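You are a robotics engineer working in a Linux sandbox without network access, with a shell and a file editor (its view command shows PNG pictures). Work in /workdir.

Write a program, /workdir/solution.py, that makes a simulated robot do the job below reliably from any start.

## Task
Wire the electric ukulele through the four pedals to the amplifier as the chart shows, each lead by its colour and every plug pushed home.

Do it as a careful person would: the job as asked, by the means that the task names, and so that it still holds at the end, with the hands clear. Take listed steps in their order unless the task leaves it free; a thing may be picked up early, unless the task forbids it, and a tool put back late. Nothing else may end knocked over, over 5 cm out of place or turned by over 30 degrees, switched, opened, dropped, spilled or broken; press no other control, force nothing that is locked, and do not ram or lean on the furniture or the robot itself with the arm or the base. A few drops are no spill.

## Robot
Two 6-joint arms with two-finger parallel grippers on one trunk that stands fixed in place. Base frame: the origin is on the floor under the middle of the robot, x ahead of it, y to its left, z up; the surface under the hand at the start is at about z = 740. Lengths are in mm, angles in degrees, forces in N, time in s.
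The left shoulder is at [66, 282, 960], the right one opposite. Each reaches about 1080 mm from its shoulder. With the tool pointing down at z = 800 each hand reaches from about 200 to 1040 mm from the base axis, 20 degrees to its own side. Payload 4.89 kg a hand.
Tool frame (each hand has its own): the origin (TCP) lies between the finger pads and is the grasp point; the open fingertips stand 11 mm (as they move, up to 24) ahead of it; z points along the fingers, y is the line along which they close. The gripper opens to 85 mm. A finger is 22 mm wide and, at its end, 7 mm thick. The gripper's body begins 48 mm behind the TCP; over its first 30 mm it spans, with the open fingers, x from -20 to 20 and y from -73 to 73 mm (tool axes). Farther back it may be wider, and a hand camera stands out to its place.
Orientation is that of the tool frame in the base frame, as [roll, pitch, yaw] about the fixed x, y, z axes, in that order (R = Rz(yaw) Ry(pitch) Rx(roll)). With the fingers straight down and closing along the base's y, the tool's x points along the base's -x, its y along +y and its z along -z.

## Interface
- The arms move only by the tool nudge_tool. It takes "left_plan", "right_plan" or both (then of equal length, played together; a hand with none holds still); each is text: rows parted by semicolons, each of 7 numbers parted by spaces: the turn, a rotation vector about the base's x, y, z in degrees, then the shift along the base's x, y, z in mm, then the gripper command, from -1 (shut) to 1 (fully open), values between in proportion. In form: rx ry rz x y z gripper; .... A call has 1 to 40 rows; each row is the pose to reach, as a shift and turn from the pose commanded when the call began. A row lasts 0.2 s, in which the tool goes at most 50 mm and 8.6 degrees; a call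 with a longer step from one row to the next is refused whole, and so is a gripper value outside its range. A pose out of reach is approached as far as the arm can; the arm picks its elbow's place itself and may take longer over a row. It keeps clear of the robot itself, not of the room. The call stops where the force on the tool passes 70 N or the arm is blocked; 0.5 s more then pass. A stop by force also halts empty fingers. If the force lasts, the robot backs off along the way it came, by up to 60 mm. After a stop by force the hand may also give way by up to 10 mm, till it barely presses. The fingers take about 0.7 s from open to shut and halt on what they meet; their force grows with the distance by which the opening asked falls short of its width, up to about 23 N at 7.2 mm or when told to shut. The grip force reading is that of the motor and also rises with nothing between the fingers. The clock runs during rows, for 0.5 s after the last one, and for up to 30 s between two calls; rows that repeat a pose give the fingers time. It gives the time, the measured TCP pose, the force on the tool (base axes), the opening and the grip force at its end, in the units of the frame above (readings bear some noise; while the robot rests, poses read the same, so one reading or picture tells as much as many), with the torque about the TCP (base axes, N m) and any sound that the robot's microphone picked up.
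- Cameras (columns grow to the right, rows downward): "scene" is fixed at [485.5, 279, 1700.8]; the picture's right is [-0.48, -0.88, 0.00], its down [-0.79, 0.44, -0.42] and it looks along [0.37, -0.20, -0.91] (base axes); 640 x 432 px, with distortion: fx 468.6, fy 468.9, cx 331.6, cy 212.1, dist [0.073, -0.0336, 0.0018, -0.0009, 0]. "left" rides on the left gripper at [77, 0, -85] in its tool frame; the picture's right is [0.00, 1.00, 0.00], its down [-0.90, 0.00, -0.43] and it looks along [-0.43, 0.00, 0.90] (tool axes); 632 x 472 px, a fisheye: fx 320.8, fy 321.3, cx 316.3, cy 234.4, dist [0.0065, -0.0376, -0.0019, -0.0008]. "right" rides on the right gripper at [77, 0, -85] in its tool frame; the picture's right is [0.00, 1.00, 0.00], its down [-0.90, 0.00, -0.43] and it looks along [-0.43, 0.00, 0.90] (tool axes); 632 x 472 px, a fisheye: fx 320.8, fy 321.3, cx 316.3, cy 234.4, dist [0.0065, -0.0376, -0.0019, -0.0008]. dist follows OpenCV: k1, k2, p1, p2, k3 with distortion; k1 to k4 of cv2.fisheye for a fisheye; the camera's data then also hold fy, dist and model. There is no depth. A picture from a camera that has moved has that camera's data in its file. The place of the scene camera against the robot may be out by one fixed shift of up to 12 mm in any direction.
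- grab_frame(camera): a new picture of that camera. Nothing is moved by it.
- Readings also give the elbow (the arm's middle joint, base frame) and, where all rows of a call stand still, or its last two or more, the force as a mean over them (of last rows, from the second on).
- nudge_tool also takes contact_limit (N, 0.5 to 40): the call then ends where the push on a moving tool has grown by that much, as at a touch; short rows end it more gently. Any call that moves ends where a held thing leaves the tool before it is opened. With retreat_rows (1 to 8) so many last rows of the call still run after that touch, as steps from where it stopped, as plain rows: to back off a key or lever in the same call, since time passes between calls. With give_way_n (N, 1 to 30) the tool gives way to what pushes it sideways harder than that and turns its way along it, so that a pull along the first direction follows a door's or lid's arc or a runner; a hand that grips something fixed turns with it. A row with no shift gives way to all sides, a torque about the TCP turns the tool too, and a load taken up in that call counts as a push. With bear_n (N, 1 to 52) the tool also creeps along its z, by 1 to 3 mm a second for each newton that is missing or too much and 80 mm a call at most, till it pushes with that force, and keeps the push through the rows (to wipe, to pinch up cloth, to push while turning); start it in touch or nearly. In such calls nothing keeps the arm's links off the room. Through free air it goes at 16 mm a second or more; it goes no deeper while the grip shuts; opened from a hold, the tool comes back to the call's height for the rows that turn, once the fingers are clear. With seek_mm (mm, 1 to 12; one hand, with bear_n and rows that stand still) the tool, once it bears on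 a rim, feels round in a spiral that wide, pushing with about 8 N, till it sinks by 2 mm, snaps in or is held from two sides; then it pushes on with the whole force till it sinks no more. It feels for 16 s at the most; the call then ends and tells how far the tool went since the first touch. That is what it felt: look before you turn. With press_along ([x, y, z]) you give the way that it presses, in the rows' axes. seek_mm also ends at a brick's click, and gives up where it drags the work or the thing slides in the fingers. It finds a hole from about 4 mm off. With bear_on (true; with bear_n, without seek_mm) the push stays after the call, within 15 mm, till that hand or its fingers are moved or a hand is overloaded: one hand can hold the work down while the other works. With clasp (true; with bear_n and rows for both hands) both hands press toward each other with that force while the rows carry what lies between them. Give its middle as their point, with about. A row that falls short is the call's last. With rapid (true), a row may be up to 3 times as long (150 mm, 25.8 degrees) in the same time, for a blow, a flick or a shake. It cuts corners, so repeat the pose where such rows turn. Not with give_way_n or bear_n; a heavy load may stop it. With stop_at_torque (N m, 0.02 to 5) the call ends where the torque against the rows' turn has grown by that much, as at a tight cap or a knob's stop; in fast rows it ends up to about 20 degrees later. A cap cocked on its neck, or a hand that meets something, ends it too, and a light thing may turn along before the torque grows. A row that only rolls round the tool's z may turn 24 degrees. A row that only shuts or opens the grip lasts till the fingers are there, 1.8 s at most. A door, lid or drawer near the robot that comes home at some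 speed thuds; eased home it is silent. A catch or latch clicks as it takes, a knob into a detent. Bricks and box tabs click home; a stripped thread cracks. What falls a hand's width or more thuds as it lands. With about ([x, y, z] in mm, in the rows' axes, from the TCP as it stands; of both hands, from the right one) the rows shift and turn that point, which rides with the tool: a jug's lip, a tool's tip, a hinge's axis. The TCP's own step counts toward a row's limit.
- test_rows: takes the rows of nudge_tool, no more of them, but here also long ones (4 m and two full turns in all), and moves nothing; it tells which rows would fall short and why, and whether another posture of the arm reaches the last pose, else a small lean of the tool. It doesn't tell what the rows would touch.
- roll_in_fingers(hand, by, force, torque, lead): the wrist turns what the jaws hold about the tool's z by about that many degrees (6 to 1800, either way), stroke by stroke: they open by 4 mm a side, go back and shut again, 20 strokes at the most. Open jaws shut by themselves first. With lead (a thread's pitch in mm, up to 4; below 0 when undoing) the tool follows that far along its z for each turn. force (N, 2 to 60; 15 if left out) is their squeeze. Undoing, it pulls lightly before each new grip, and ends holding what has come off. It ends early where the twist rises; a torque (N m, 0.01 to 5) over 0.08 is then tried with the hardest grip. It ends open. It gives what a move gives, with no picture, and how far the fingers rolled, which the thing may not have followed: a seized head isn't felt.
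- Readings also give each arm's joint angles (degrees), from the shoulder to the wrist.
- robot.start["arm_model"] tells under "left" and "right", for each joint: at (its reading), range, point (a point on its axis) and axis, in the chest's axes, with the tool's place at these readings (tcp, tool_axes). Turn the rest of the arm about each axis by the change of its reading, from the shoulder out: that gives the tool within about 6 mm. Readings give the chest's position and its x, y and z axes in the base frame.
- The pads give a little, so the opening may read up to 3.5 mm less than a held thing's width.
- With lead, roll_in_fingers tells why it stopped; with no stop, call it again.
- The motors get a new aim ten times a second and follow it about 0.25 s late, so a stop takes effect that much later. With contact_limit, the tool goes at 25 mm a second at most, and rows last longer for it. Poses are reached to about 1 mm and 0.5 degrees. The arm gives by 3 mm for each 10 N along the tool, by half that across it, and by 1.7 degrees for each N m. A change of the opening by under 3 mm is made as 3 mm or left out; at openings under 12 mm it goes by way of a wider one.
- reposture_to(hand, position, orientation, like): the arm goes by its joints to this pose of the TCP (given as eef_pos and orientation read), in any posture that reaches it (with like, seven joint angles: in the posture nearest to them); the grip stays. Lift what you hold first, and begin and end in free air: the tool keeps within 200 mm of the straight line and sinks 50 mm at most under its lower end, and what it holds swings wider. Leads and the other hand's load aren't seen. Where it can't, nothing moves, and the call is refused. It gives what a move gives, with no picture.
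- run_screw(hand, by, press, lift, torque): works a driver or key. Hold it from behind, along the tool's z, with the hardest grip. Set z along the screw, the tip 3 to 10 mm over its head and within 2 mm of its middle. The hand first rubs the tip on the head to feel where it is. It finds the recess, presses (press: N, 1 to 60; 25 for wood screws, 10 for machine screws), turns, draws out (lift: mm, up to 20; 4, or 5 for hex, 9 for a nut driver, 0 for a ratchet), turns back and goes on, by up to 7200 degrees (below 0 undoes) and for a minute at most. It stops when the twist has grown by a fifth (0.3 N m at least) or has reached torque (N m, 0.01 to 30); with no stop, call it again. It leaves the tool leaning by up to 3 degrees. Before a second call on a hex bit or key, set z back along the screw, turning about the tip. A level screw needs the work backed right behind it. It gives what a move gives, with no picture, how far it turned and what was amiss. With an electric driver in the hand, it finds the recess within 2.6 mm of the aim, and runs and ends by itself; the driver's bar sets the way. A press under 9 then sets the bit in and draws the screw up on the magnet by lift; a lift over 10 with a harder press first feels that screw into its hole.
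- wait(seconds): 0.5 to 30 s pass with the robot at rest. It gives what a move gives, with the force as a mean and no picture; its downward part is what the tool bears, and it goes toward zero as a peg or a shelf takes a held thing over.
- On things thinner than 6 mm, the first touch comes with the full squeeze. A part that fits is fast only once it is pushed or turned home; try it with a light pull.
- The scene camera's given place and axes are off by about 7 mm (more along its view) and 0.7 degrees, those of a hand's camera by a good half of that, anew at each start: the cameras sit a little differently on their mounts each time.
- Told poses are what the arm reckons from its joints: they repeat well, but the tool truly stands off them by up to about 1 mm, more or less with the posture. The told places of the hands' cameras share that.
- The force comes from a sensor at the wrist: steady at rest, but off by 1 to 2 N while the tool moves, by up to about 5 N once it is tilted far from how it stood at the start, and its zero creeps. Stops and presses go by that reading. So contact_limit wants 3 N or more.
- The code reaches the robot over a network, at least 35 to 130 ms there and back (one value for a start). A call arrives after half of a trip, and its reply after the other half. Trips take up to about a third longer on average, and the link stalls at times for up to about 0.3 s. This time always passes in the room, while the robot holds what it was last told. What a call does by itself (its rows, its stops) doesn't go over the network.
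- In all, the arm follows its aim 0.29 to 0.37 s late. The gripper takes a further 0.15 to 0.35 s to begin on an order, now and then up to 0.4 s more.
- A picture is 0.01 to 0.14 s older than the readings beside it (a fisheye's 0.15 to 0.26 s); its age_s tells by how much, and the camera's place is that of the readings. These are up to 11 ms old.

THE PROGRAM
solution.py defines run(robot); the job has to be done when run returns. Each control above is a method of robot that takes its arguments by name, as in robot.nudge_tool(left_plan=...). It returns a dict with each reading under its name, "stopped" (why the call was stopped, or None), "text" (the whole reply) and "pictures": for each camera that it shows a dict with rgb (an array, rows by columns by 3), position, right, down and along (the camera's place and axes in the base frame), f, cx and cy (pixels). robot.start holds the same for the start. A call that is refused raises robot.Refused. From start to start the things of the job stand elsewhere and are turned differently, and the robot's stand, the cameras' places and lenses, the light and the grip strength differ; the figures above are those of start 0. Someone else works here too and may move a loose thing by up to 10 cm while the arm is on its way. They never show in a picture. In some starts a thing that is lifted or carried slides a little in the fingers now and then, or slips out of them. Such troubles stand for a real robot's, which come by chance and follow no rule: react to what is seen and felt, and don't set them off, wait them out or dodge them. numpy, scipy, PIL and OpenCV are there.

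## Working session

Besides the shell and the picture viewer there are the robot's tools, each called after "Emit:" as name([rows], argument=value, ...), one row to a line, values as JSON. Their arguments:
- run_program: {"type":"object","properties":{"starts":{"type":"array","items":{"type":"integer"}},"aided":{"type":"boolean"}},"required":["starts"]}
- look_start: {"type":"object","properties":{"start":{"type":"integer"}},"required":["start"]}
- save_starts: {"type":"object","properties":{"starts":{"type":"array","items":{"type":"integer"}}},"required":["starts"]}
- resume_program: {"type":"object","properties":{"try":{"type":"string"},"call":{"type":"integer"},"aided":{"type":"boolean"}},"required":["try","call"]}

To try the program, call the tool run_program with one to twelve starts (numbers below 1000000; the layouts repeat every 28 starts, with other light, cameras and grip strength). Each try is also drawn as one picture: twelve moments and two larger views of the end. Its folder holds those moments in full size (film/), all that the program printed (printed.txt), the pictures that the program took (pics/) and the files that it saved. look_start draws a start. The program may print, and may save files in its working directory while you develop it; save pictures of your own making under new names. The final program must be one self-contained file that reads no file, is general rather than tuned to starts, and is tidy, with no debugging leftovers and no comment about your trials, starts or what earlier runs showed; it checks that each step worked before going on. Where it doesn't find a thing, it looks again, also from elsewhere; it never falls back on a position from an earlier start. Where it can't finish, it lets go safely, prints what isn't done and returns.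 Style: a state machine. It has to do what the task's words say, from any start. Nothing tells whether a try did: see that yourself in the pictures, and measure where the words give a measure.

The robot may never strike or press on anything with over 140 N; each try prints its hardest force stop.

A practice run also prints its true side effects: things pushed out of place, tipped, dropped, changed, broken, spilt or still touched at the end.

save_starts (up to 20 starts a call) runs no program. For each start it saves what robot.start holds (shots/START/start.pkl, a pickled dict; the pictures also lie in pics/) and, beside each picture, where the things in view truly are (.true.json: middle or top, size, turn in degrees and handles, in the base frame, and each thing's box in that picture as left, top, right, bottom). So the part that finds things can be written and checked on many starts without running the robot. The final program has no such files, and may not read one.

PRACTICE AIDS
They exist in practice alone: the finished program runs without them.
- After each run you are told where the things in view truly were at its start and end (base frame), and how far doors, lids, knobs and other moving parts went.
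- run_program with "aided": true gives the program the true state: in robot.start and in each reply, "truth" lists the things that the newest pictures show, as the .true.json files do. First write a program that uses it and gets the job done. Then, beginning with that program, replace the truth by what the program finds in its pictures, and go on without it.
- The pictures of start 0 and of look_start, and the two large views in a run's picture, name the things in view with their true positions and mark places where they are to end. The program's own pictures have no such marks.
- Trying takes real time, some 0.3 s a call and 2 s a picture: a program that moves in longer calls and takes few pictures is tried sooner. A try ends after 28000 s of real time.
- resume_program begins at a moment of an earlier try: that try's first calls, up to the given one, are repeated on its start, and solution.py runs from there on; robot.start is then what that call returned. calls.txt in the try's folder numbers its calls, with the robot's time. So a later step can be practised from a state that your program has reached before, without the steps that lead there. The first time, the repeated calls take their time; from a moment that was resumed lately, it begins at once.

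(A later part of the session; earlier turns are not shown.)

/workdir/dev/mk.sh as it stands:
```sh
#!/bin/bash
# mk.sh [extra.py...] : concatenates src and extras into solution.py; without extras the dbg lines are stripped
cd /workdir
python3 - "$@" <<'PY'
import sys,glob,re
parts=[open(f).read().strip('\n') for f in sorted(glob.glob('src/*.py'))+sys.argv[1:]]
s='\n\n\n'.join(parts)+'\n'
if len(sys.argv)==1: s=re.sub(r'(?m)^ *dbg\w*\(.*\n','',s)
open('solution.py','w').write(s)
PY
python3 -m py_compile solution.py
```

```bash
cd /workdir && cut -c1-200 runs/047_start1/log.txt; sed -n 1,200p dev/fake.py | head -120
```

```text
[102] t=0 real=1 insert red
hold [ 0.3 -0.4 -0.4] [ 1.6 -0.6 -1.5] 0.6 0.59
marks [(array([ 1.1, -0.8,  0. ]), np.float64(0.96))]
PUSHED red right -150 0 depth 29.6 snap [0.4 0.7 4.8] [[-0.6, -0.4, -18.9]]
[113] t=288 real=69 insert red
relocated [705.  436.  776.5]
hold [-0.4 -0.6  0.1] [-0.  -0.6 -0.3] 0.58 0.58
marks [(array([ 0.4, -0.1, -0. ]), np.float64(0.98))]
PUSHED red left 150 0 depth 29.2 snap [-2.4 -2.3  3.3] [[-0.9, 0.7, -28.6]]
[124] t=322 real=96 find white
!! [124] END time 322.1 real 96
import views,sys,random,time,collections; from views import *
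start=pickle.load(open('../shots/0/start.pkl','rb'))
class Refused(Exception): pass
class Fake:
    Refused=Refused
    def __init__(s,rig,p):
        s.start=start; s.pose=dict(rig.aim); s.open={h:85. for h in HANDS}; s.p=p; s.calls=0; s.job=None; s.far=0
    def read(s,**k):
        s.calls+=1
        d=dict(stopped=None); d.update(k)
        for h in HANDS:
            d[h+'_eef_pos']=s.pose[h].p; d[h+'_orientation']=Rotation.from_matrix(s.pose[h].R).as_euler('xyz',degrees=True); d[h+'_opening']=s.open[h]; d[h+'_contact_force']=[0,0,0]
        return d
    def wait(s,seconds): return s.read()
    def nudge_tool(s,**k):
        j=s.job; extra={}
        for h in HANDS:
            if h+'_plan' in k:
                T=np.array([[float(x) for x in r.split()] for r in k[h+'_plan'].split(';')]); assert len(T)<=40
                Rs=Rotation.from_rotvec(np.vstack([[0,0,0],T[:,:3]]),degrees=True).as_matrix(); P=np.vstack([[0,0,0],T[:,3:6]])
                assert norm(np.diff(P,axis=0)).max()<=50 and turn_between(Rs[1:],Rs[:-1]).max()<=8.6,(norm(np.diff(P,axis=0)).max(),turn_between(Rs[1:],Rs[:-1]).max())
                way=Pose(s.pose[h].p+P,Rs@s.pose[h].R)
                if j.rig.arms[h].joints(way)[1].min()<-3: STAT['unreach '+ST[0]]+=1; i=j.rig.arms[h].joints(way)[1].argmin(); print('unreach',h,bool(j.held[h]),way.p[0].round(),way.p[i].round(),way.p[-1].round(),j.rig.arms[h].joints(way[i])[0].round(),j.held[h] and j.held[h].centre.round())
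                g=j.plan.clearance(h,way,pads=False,cables=False,beside=s.pose[OTHER[h]]).min()
                if -900<g<0 and len([x for x in k if 'plan' in x])==1: STAT['touch '+ST[0]]+=1; print('touch',ST[0],round(g))
                s.pose[h]=way[-1]; a=(T[-1,6]+1)*42.5
                if a>1: s.open[h]=a
                elif s.open[h]>20: s.open[h]=0 if random.random()<s.p else (j.pinch.width if ST[0]=='pick_up' else 14)
                elif random.random()<s.p/5 and norm(P[-1])>20: s.open[h]=random.choice([0,0,5]); extra['stopped']='left the tool'
                if 'seek_mm' in k:
                    r=random.random(); extra['stopped']='seek'
                    s.pose[h]=s.pose[h].shifted(-Z*(5 if r<2*s.p else 18 if r<3*s.p else 35))
                    if r>=3*s.p: extra['heard']='snap'
                if k.get('contact_limit')==28: s.pose[h]=s.pose[h].shifted(6*Z); extra['heard']='snap' if random.random()>.3 else None
        ends=[j.held[h].out_of(s.pose[h]).centre if j.held[h] and s.open[h]>2 else j.lead.sockets[h].plug().centre if j.lead.sockets[h].filled else None for h in HANDS]
        if all(e is not None for e in ends) and not j.lead.wired: FAR[ST[0]]=max(FAR[ST[0]],round(norm(ends[0]-ends[1])))
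        return s.read(**extra)
    def grab_frame(s,camera):
        pic=dict(start['pictures'][camera]); t=s.pose[camera]; pic['position']=t.out([77,0,-85])
        for n,v in (('right',[0,1,0]),('down',[-.9,0,-.43]),('along',[-.43,0,.9])): pic[n]=t.R@v
        return dict(pictures={camera:pic})
STAT=collections.Counter(); FAR=collections.Counter(); ST=['']
P=float(sys.argv[1]); LY={}
def fl(view,colour,middle,reach,hidden):
    if random.random()<P or reach==60: return []
    if colour not in LY or reach>100 and random.random()<.2:
        a=heading(random.gauss(180,25)); LY[colour]=Plug(np.array([random.uniform(810,950),random.uniform(-250,250),747]),a)
    return [LY[colour]]
def fh(V,c,around):
    if random.random()<P: raise Setback('hang unseen')
    return Plug(around+np.random.normal(size=3)*[15,15,8],unit(-Z+np.random.normal(size=3)*random.choice([.04,.04,.15,.5])*[1,1,0]))
View.table_gain=lambda s,m:1; View.rebalance=lambda s,g:setattr(s,"rgb",np.full((472,632,3),100,np.float32)); views.find_lying=fl; views.find_hanging=fh; views.find_held=lambda v,c,h:h; views.socket_marks=lambda v,m,r:[(m,.9)]*(random.random()>P); views.stand_out=lambda *a: random.choice([5,np.inf]) if random.random()<P/3 else 0; views.stirred=lambda a,b:False
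PlugFit.__init__=lambda s,*a,**k:None; PlugFit.refine=lambda s,p,*a:p
for n in 'find pick_up take dangle insert unplug put_off inspect reseat finish'.split():
    def w(f,n):
        def g(self):
            ST[0]=n; STAT[n]+=1; TR.append((n,self.lead and self.lead.colour,{h:(self.rig.aim[h].p.round().tolist(),bool(self.held[h]),self.ready[h],self.lead and self.lead.sockets[h].filled) for h in HANDS})); return f(self)
        g.__name__=n; return g
    setattr(Job,n,w(getattr(Job,n),n))
TR=[]
def pr(*a):
    TR.append(a)
    if ('free way' in str(a) or 'cannot make' in str(a) or 'cannot lift' in str(a)) and len(sys.argv)>3: print('-----'); [print('   ',t) for t in TR[-5:]]
    STAT[' '.join(map(str,a))[:70].replace('left','*').replace('right','*').replace('red','C').replace('yellow','C').replace('green','C').replace('blue','C').replace('white','C')]+=1
views.print=pr
_carry=Planner.carry
def carry(self,choices,pace=25.):
    choices=list(choices)
    try: return _carry(self,choices,pace)
    except Setback as e:
        if 'together' in str(e) and len(sys.argv)>3:
            for st in choices:
                paths,g=self.in_step(st)
                for h in HANDS:
                    c=self.clearance(h,paths[h],beside=paths[OTHER[h]],cables=False,pads=False); i=c.argmin()
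                    cen,rad=self.rig.arms[h].balls(paths[h][i],14)
                    print('      ',h,round(g),i,len(c),round(c[i]),paths[h].p[i].round(),self.rig.arms[h].joints(paths[h][i])[0].round(),[k for k,b in self.solid.items() if (b.distance(cen)-rad)[PAD_BALLS:].min()<0])
        raise
Planner.carry=carry
for seed in eval(sys.argv[2]) if '[' in sys.argv[2] else range(int(sys.argv[2])):
    random.seed(seed); np.random.seed(seed); LY.clear()
    run=['015_start0','015_start3','015_start10','015_start13','015_start26','015_start43'][seed%6]
    fs=sorted(glob.glob(f'../runs/{run}/s/*choose.pkl')); old=views._U(open(fs[0],'rb')).load()[0]
    r=Fake(old.rig,P); j=Job(r); r.job=j; j.rig.aim=dict(old.rig.aim); j.rig.reading=r.read(); j.plan.solid=old.plan.solid; j.station=old.station
    j.leads=[Lead(l.colour,l.sockets,random.uniform(-250,250)) for l in old.leads]; j.survey=lambda: j.choose
    def loose(d):
        def f(v,near):
            if random.random()<P: raise Setback('loose unseen')
            return near,j.plan.solid[d]
        return f
    for d in LOOSE: LOOSE[d]=loose(d)
    t=time.time(); j.run(); print(run,r.calls,j.setbacks,round(time.time()-t))
for k,v in sorted(STAT.items()): print(v,k)
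print(FAR)
print(collections.Counter(str(a[:2]) for a in views.DBG if a[0] in('azimuth','NORISE','CAUGHT')))
for a in views.DBG:
    if a[0]=='NORISE': print(a)
```

```bash
cd /workdir && dev/mk.sh && awk 'length>120' solution.py | head; (timeout 500 dev/py fake.py 0 6 > /tmp/f0.txt 2>&1 &) ; timeout 500 dev/py fake.py 0.08 12 > /tmp/f1.txt 2>&1; tail -22 /tmp/f0.txt; echo; tail -50 /tmp/f1.txt
```

```text
015_start0 231 1 13
015_start3 228 0 8
015_start10 233 0 9
015_start13 237 1 9
015_start26 233 1 8
015_start43 229 0 8
6 All leads are wiC.
30 dangle
30 find
6 finish
60 insert
6 inspect
30 pick_up
63 take
3 take: the * hand cannot get to the hanging C plug
Counter({'dangle': 343, 'insert': 258})
Counter({"('azimuth', np.int64(140))": 27, "('azimuth', np.int64(-140))": 22, "('azimuth', np.int64(-120))": 4, "('azimuth', np.int64(120))": 2, "('azimuth', np.int64(-60))": 1, "('azimuth', np.int64(-100))": 1, "('azimuth', np.int64(-180))": 1, "('azimuth', np.int64(160))": 1, "('azimuth', np.int64(-80))": 1})

015_start0 297 3 16
touch insert 0
015_start3 277 5 10
touch insert -1
015_start10 250 1 9
015_start13 301 3 10
015_start26 301 6 10
015_start43 273 2 9
015_start0 247 2 10
touch insert 0
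touch insert 0
015_start3 292 3 10
touch insert 0
touch insert 0
touch insert 0
touch insert 0
015_start10 299 6 11
015_start13 376 11 14
015_start26 253 2 9
015_start43 313 5 12
12 All leads are wiC.
63 dangle
3 dangle: * the tool
71 find
12 finish
135 insert
8 insert: * the tool
1 insert: something keeps the C plug from going home
1 insert: the * hand has missed the C plug
1 insert: the C plug has slipped in the * hand
1 insert: the socket for the C plug is no longer where it was
12 inspect
71 pick_up
2 pick_up: * the tool
2 pick_up: the * hand could not lift the C plug
6 pick_up: the * hand has missed the C plug
155 take
10 take: the * hand cannot get to the hanging C plug
14 take: the * hand has missed the C plug
8 touch insert
3 unplug
Counter({'dangle': 362, 'insert': 258, 'unplug': 223})
Counter({"('azimuth', np.int64(140))": 68, "('azimuth', np.int64(-140))": 61, "('azimuth', np.int64(-120))": 4, "('azimuth', np.int64(-100))": 3, "('azimuth', np.int64(-160))": 3, "('azimuth', np.int64(160))": 2, "('azimuth', np.int64(100))": 2, "('azimuth', np.int64(-60))": 1, "('azimuth', np.int64(180))": 1, "('CAUGHT', 'left')": 1, "('CAUGHT', 'right')": 1})
```

```bash
cd /workdir && cp solution.py dev/solution_v_final3.py && md5sum solution.py && grep -c dbg solution.py
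```

```text
d4f82981b458a09b89e1153c9e9d2626  solution.py
0
```

Emit:
run_program(starts=[715,701,704,709,713,722])

```text
start 715: the program ran to its end; ended at 1185 s after 376 calls; force stops 0; side effects: none; picture: runs/048_start715/film.png
truly, at the start (base frame, mm): red lead middle [965.0, -98.0, 743.0]; red plug middle [877.0, -19.0, 747.0], turned -120.0 degrees; red plug middle [853.0, -64.0, 747.0], turned -118.0 degrees; yellow lead middle [984.0, 307.0, 743.0]; yellow plug middle [871.0, 274.0, 747.0], turned -62.0 degrees; yellow plug middle [895.0, 230.0, 747.0], turned -62.0 degrees; green lead middle [963.0, -150.0, 745.0]; green plug middle [849.0, -118.0, 747.0], turned -98.0 degrees; green plug middle [847.0, -171.0, 747.0], turned -91.0 degrees; blue lead middle [987.0, 116.0, 748.0]; blue plug middle [876.0, 175.0, 747.0], turned -111.0 degrees; blue plug middle [878.0, 115.0, 747.0], turned -107.0 degrees; white lead middle [950.0, 99.0, 746.0]; white plug middle [841.0, 101.0, 748.0], turned 82.0 degrees; white plug middle [837.0, 69.0, 747.0], turned 107.0 degrees; practice amplifier middle [681.0, -295.0, 795.0], turned -92.0 degrees
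truly, at the end (base frame, mm): red lead middle [680.0, 345.0, 894.0]; red plug middle [694.0, 402.0, 782.0], turned -54.0 degrees; red plug middle [713.0, 283.0, 796.0], turned 162.0 degrees; yellow lead middle [676.0, 121.0, 851.0]; yellow plug middle [713.0, 227.0, 796.0], turned 59.0 degrees; yellow plug middle [713.0, 23.0, 796.0], turned -137.0 degrees; green lead middle [688.0, 67.0, 890.0]; green plug middle [713.0, 153.0, 796.0], turned -16.0 degrees; green plug middle [713.0, -33.0, 796.0], turned 123.0 degrees; blue lead middle [674.0, -4.0, 840.0]; blue plug middle [713.0, 97.0, 796.0], turned 23.0 degrees; blue plug middle [713.0, -107.0, 796.0], turned -160.0 degrees; white lead middle [771.0, -219.0, 877.0]; white plug middle [713.0, -163.0, 796.0], turned 161.0 degrees; white plug middle [715.0, -262.0, 844.0], turned -118.0 degrees; practice amplifier middle [681.0, -295.0, 795.0], turned -92.0 degrees
All leads are wired.

start 701: the program ran to its end; ended at 1196 s after 377 calls; force stops 0; side effects: none; picture: runs/048_start701/film.png
truly, at the start (base frame, mm): red lead middle [972.0, 21.0, 743.0]; red plug middle [854.0, 29.0, 747.0], turned -82.0 degrees; red plug middle [862.0, -20.0, 747.0], turned -82.0 degrees; yellow lead middle [982.0, 336.0, 743.0]; yellow plug middle [865.0, 327.0, 747.0], turned -73.0 degrees; yellow plug middle [879.0, 279.0, 747.0], turned -73.0 degrees; green lead middle [919.0, -108.0, 743.0]; green plug middle [806.0, -75.0, 747.0], turned -94.0 degrees; green plug middle [803.0, -125.0, 747.0], turned -94.0 degrees; blue lead middle [933.0, 235.0, 743.0]; blue plug middle [816.0, 229.0, 747.0], turned -75.0 degrees; blue plug middle [829.0, 181.0, 747.0], turned -75.0 degrees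; white lead middle [930.0, 125.0, 743.0]; white plug middle [812.0, 135.0, 747.0], turned -83.0 degrees; white plug middle [819.0, 86.0, 747.0], turned -83.0 degrees; practice amplifier middle [735.0, -241.0, 795.0], turned -65.0 degrees
truly, at the end (base frame, mm): red lead middle [690.0, 382.0, 897.0]; red plug middle [705.0, 437.0, 782.0], turned 29.0 degrees; red plug middle [713.0, 333.0, 796.0], turned -128.0 degrees; yellow lead middle [677.0, 171.0, 852.0]; yellow plug middle [713.0, 277.0, 796.0], turned 65.0 degrees; yellow plug middle [713.0, 73.0, 796.0], turned -139.0 degrees; green lead middle [759.0, 102.0, 860.0]; green plug middle [713.0, 17.0, 796.0], turned 124.0 degrees; green plug middle [713.0, 203.0, 796.0], turned -23.0 degrees; blue lead middle [671.0, 46.0, 842.0]; blue plug middle [713.0, 147.0, 796.0], turned 20.0 degrees; blue plug middle [713.0, -57.0, 796.0], turned -166.0 degrees; white lead middle [699.0, -142.0, 921.0]; white plug middle [713.0, -113.0, 796.0], turned 20.0 degrees; white plug middle [750.0, -196.0, 844.0], turned -125.0 degrees; practice amplifier middle [735.0, -241.0, 795.0], turned -65.0 degrees
All leads are wired.

start 704: the program ran to its end; ended at 1146 s after 364 calls; force stops 0; side effects: none; picture: runs/048_start704/film.png
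truly, at the start (base frame, mm): red lead middle [911.0, -109.0, 743.0]; red plug middle [798.0, -74.0, 747.0], turned -95.0 degrees; red plug middle [794.0, -124.0, 747.0], turned -95.0 degrees; yellow lead middle [947.0, 290.0, 743.0]; yellow plug middle [832.0, 266.0, 747.0], turned -66.0 degrees; yellow plug middle [852.0, 220.0, 747.0], turned -66.0 degrees; green lead middle [918.0, -211.0, 743.0]; green plug middle [806.0, -174.0, 747.0], turned -96.0 degrees; green plug middle [801.0, -224.0, 747.0], turned -96.0 degrees; blue lead middle [929.0, 151.0, 743.0]; blue plug middle [811.0, 162.0, 747.0], turned -83.0 degrees; blue plug middle [818.0, 113.0, 747.0], turned -83.0 degrees; white lead middle [945.0, 74.0, 743.0]; white plug middle [828.0, 59.0, 747.0], turned -70.0 degrees; white plug middle [845.0, 12.0, 747.0], turned -70.0 degrees; practice amplifier middle [735.0, -350.0, 795.0], turned -98.0 degrees
truly, at the end (base frame, mm): red lead middle [685.0, 293.0, 896.0]; red plug middle [699.0, 348.0, 782.0], turned -56.0 degrees; red plug middle [713.0, 233.0, 796.0], turned 162.0 degrees; yellow lead middle [748.0, 83.0, 872.0]; yellow plug middle [713.0, -27.0, 796.0], turned -151.0 degrees; yellow plug middle [713.0, 177.0, 796.0], turned 58.0 degrees; green lead middle [755.0, -1.0, 850.0]; green plug middle [713.0, -83.0, 796.0], turned 151.0 degrees; green plug middle [713.0, 103.0, 796.0], turned -62.0 degrees; blue lead middle [679.0, -55.0, 841.0]; blue plug middle [713.0, 47.0, 796.0], turned 70.0 degrees; blue plug middle [713.0, -157.0, 796.0], turned -157.0 degrees; white lead middle [713.0, -262.0, 921.0]; white plug middle [713.0, -213.0, 796.0], turned 18.0 degrees; white plug middle [772.0, -321.0, 844.0], turned -125.0 degrees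; practice amplifier middle [735.0, -350.0, 795.0], turned -98.0 degrees
All leads are wired.

start 709: the program ran to its end; ended at 1165 s after 361 calls; force stops 0; side effects: none; picture: runs/048_start709/film.png
truly, at the start (base frame, mm): red lead middle [962.0, -130.0, 744.0]; red plug middle [859.0, -72.0, 747.0], turned -107.0 degrees; red plug middle [844.0, -120.0, 747.0], turned -105.0 degrees; yellow lead middle [970.0, 195.0, 743.0]; yellow plug middle [863.0, 244.0, 747.0], turned -102.0 degrees; yellow plug middle [853.0, 195.0, 747.0], turned -102.0 degrees; green lead middle [946.0, -164.0, 744.0]; green plug middle [827.0, -180.0, 747.0], turned -71.0 degrees; green plug middle [847.0, -227.0, 747.0], turned -72.0 degrees; blue lead middle [971.0, 103.0, 743.0]; blue plug middle [862.0, 144.0, 747.0], turned -100.0 degrees; blue plug middle [854.0, 95.0, 747.0], turned -98.0 degrees; white lead middle [944.0, 29.0, 743.0]; white plug middle [825.0, 39.0, 747.0], turned -83.0 degrees; white plug middle [834.0, -10.0, 747.0], turned -82.0 degrees; electric ukulele middle [950.0, 408.0, 763.0], turned -174.0 degrees
truly, at the end (base frame, mm): red lead middle [708.0, 291.0, 897.0]; red plug middle [742.0, 333.0, 782.0], turned -59.0 degrees; red plug middle [713.0, 233.0, 796.0], turned 170.0 degrees; yellow lead middle [744.0, 85.0, 872.0]; yellow plug middle [713.0, -27.0, 796.0], turned -126.0 degrees; yellow plug middle [713.0, 177.0, 796.0], turned 65.0 degrees; green lead middle [692.0, 17.0, 891.0]; green plug middle [713.0, 103.0, 796.0], turned -17.0 degrees; green plug middle [713.0, -83.0, 796.0], turned 113.0 degrees; blue lead middle [674.0, -54.0, 839.0]; blue plug middle [713.0, 47.0, 796.0], turned 24.0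 degrees; blue plug middle [713.0, -157.0, 796.0], turned -165.0 degrees; white lead middle [699.0, -255.0, 919.0]; white plug middle [713.0, -213.0, 796.0], turned 16.0 degrees; white plug middle [755.0, -312.0, 844.0], turned -120.0 degrees; practice amplifier middle [732.0, -354.0, 795.0], turned -75.0 degrees
All leads are wired.

start 713: the program ran to its end; ended at 1159 s after 361 calls; force stops 0; side effects: none; picture: runs/048_start713/film.png
truly, at the start (base frame, mm): red lead middle [932.0, -52.0, 744.0]; red plug middle [816.0, -23.0, 747.0], turned -92.0 degrees; red plug middle [817.0, -72.0, 747.0], turned -90.0 degrees; yellow lead middle [962.0, 319.0, 743.0]; yellow plug middle [846.0, 303.0, 747.0], turned -70.0 degrees; yellow plug middle [863.0, 256.0, 747.0], turned -70.0 degrees; green lead middle [940.0, -113.0, 744.0]; green plug middle [824.0, -120.0, 747.0], turned -77.0 degrees; green plug middle [835.0, -170.0, 747.0], turned -73.0 degrees; blue lead middle [939.0, 195.0, 743.0]; blue plug middle [822.0, 186.0, 747.0], turned -73.0 degrees; blue plug middle [836.0, 138.0, 747.0], turned -73.0 degrees; white lead middle [934.0, 29.0, 743.0]; white plug middle [827.0, 79.0, 747.0], turned -103.0 degrees; white plug middle [816.0, 30.0, 747.0], turned -103.0 degrees; practice amplifier middle [688.0, -313.0, 795.0], turned -97.0 degrees
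truly, at the end (base frame, mm): red lead middle [666.0, 338.0, 888.0]; red plug middle [686.0, 396.0, 782.0], turned -54.0 degrees; red plug middle [713.0, 283.0, 796.0], turned 163.0 degrees; yellow lead middle [745.0, 135.0, 872.0]; yellow plug middle [713.0, 23.0, 796.0], turned -133.0 degrees; yellow plug middle [713.0, 227.0, 796.0], turned 70.0 degrees; green lead middle [691.0, 67.0, 891.0]; green plug middle [713.0, 153.0, 796.0], turned -17.0 degrees; green plug middle [713.0, -33.0, 796.0], turned 113.0 degrees; blue lead middle [672.0, -4.0, 839.0]; blue plug middle [713.0, 97.0, 796.0], turned 19.0 degrees; blue plug middle [713.0, -107.0, 796.0], turned -165.0 degrees; white lead middle [682.0, -213.0, 914.0]; white plug middle [713.0, -163.0, 796.0], turned 25.0 degrees; white plug middle [725.0, -283.0, 844.0], turned -127.0 degrees; practice amplifier middle [688.0, -313.0, 795.0], turned -97.0 degrees
All leads are wired.

start 722: the program ran to its end; ended at 1157 s after 368 calls; force stops 0; side effects: none; picture: runs/048_start722/film.png
truly, at the start (base frame, mm): red lead middle [938.0, -190.0, 743.0]; red plug middle [826.0, -151.0, 747.0], turned -97.0 degrees; red plug middle [820.0, -200.0, 747.0], turned -97.0 degrees; yellow lead middle [954.0, 107.0, 743.0]; yellow plug middle [840.0, 142.0, 747.0], turned -96.0 degrees; yellow plug middle [840.0, 93.0, 747.0], turned -94.0 degrees; green lead middle [950.0, -323.0, 743.0]; green plug middle [857.0, -250.0, 747.0], turned -116.0 degrees; green plug middle [835.0, -295.0, 747.0], turned -116.0 degrees; blue lead middle [975.0, 31.0, 743.0]; blue plug middle [861.0, 46.0, 747.0], turned -82.0 degrees; blue plug middle [862.0, -17.0, 747.0], turned -78.0 degrees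; white lead middle [927.0, -90.0, 743.0]; white plug middle [812.0, -65.0, 747.0], turned -90.0 degrees; white plug middle [812.0, -115.0, 747.0], turned -90.0 degrees; practice amplifier middle [659.0, -445.0, 795.0], turned -95.0 degrees
truly, at the end (base frame, mm): red lead middle [665.0, 187.0, 892.0]; red plug middle [673.0, 244.0, 782.0], turned -52.0 degrees; red plug middle [713.0, 133.0, 796.0], turned 157.0 degrees; yellow lead middle [677.0, -29.0, 851.0]; yellow plug middle [713.0, 77.0, 796.0], turned 64.0 degrees; yellow plug middle [713.0, -127.0, 796.0], turned -139.0 degrees; green lead middle [687.0, -83.0, 888.0]; green plug middle [713.0, 3.0, 796.0], turned -12.0 degrees; green plug middle [713.0, -183.0, 796.0], turned 119.0 degrees; blue lead middle [675.0, -154.0, 838.0]; blue plug middle [713.0, -53.0, 796.0], turned 27.0 degrees; blue plug middle [713.0, -257.0, 796.0], turned -166.0 degrees; white lead middle [670.0, -335.0, 910.0]; white plug middle [713.0, -313.0, 796.0], turned -55.0 degrees; white plug middle [695.0, -414.0, 844.0], turned 162.0 degrees; practice amplifier middle [659.0, -445.0, 795.0], turned -95.0 degrees
All leads are wired.
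```

View /workdir/runs/048_start715/film.png

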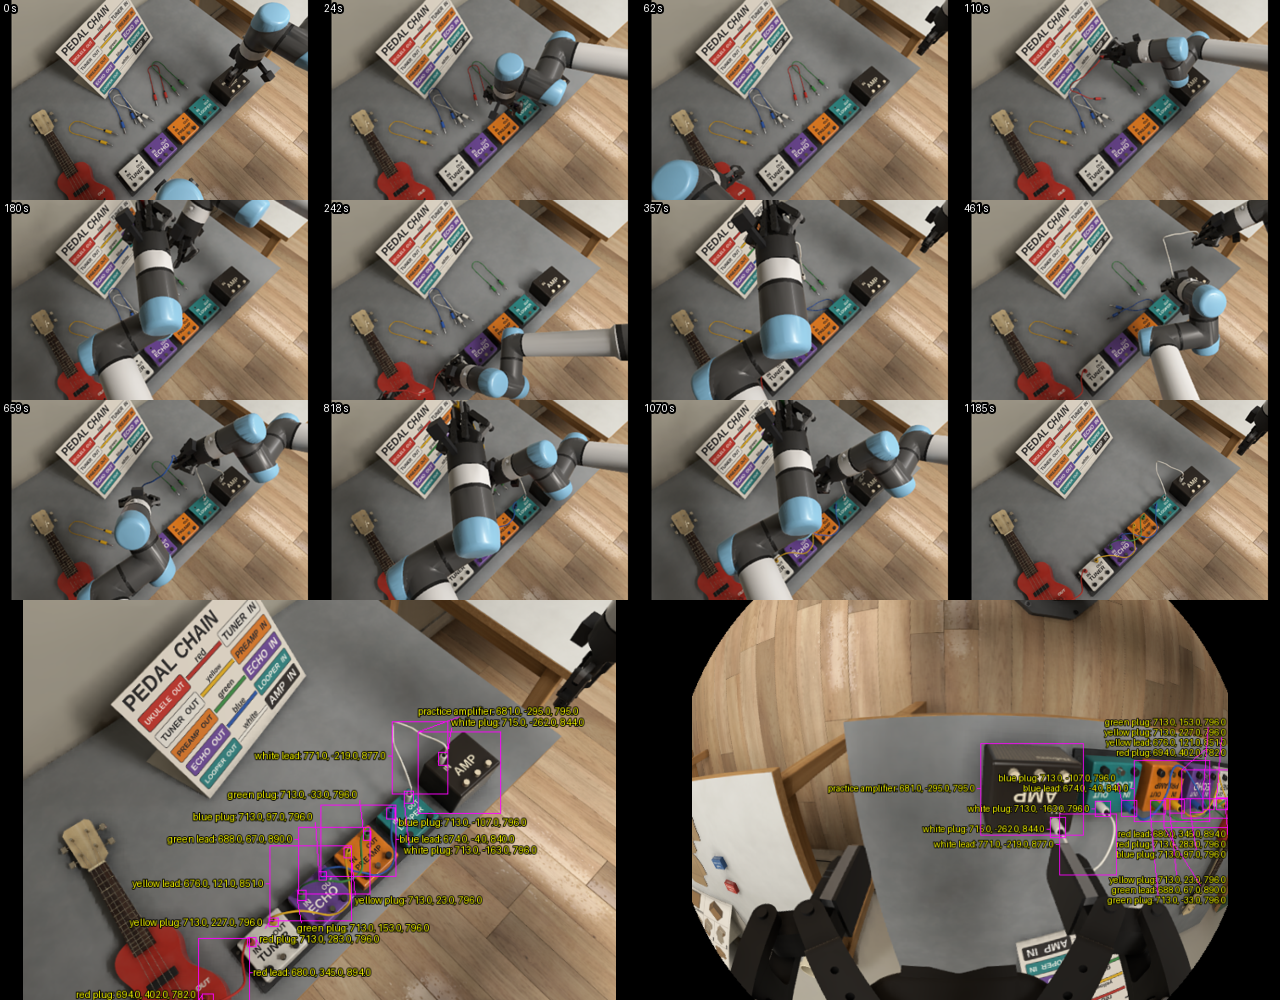

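```bash
cd /workdir; ls runs/048_start715/pics | head -400 | tr '\n' ' ' | cut -c1-2500; ls runs/048_start715/film
```

```text
000_left.json 000_left.png 000_right.json 000_right.png 000_scene.json 000_scene.png 004_left.json 004_left.png 006_left.json 006_left.png 010_right.json 010_right.png 013_right.json 013_right.png 015_right.json 015_right.png 018_right.json 018_right.png 020_right.json 020_right.png 022_right.json 022_right.png 025_right.json 025_right.png 028_right.json 028_right.png 032_left.json 032_left.png 034_left.json 034_left.png 037_left.json 037_left.png 039_left.json 039_left.png 042_left.json 042_left.png 044_left.json 044_left.png 047_left.json 047_left.png 049_right.json 049_right.png 053_right.json 053_right.png 057_right.json 057_right.png 072_left.json 072_left.png 074_left.json 074_left.png 076_left.json 076_left.png 079_left.json 079_left.png 082_left.json 082_left.png 091_right.json 091_right.png 093_right.json 093_right.png 095_right.json 095_right.png 097_right.json 097_right.png 100_right.json 100_right.png 106_right.json 106_right.png 108_right.json 108_right.png 117_left.json 117_left.png 119_left.json 119_left.png 121_left.json 121_left.png 132_left.json 132_left.png 136_left.json 136_left.png 149_right.json 149_right.png 151_right.json 151_right.png 153_right.json 153_right.png 155_right.json 155_right.png 158_right.json 158_right.png 160_right.json 160_right.png 162_right.json 162_right.png 164_right.json 164_right.png 172_left.json 172_left.png 174_left.json 174_left.png 176_left.json 176_left.png 178_left.json 178_left.png 181_left.json 181_left.png 186_left.json 186_left.png 188_left.json 188_left.png 196_right.json 196_right.png 198_right.json 198_right.png 200_right.json 200_right.png 209_left.json 209_left.png 212_left.json 212_left.png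 222_right.json 222_right.png 224_right.json 224_right.png 226_right.json 226_right.png 228_right.json 228_right.png 231_right.json 231_right.png 239_left.json 239_left.png 241_left.json 241_left.png 243_left.json 243_left.png 245_left.json 245_left.png 247_left.json 247_left.png 252_left.json 252_left.png 254_left.json 254_left.png 262_right.json 262_right.png 264_right.json 264_right.png 277_left.json 277_left.png 280_left.json 280_left.png 292_right.json 292_right.png 294_right.json 294_right.png 296_right.json 296_right.png 298_right.json 298_right.png 301_right.json 301_right.png 308_left.json 308_left.png 310_left.json 310_left.png 312_left.json 312_left.png 314_left.json 314_left.png 316_left.json 316_left.png 321_left.json 321_left.png 323_left.json 323_left.png 332_right.json 332_right.png 334_right
00_0s.png
01_24s.png
02_62s.png
03_110s.png
04_180s.png
05_242s.png
06_357s.png
07_461s.png
08_659s.png
09_818s.png
10_1070s.png
11_1185s.png
```

```bash
cd /workdir && cat > dev/t.py <<'EOF'
from PIL import Image, ImageDraw
import glob,sys
fs=[f for f in sorted(glob.glob(f'/workdir/runs/{sys.argv[1]}/pics/*.png')) if int(sys.argv[2])<=int(f.split('/')[-1][:3])<=int(sys.argv[3])]
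W=Image.new('RGB',(4*474,((len(fs)+3)//4)*354))
for i,f in enumerate(fs):
    im=Image.open(f).resize((474,354),Image.LANCZOS); ImageDraw.Draw(im).text((3,3),f.split('/')[-1],fill='yellow'); W.paste(im,(474*(i%4),354*(i//4)))
W.save('/tmp/a.png')
EOF
dev/py t.py 048_start715 132 178
```

```text
(no output)
```

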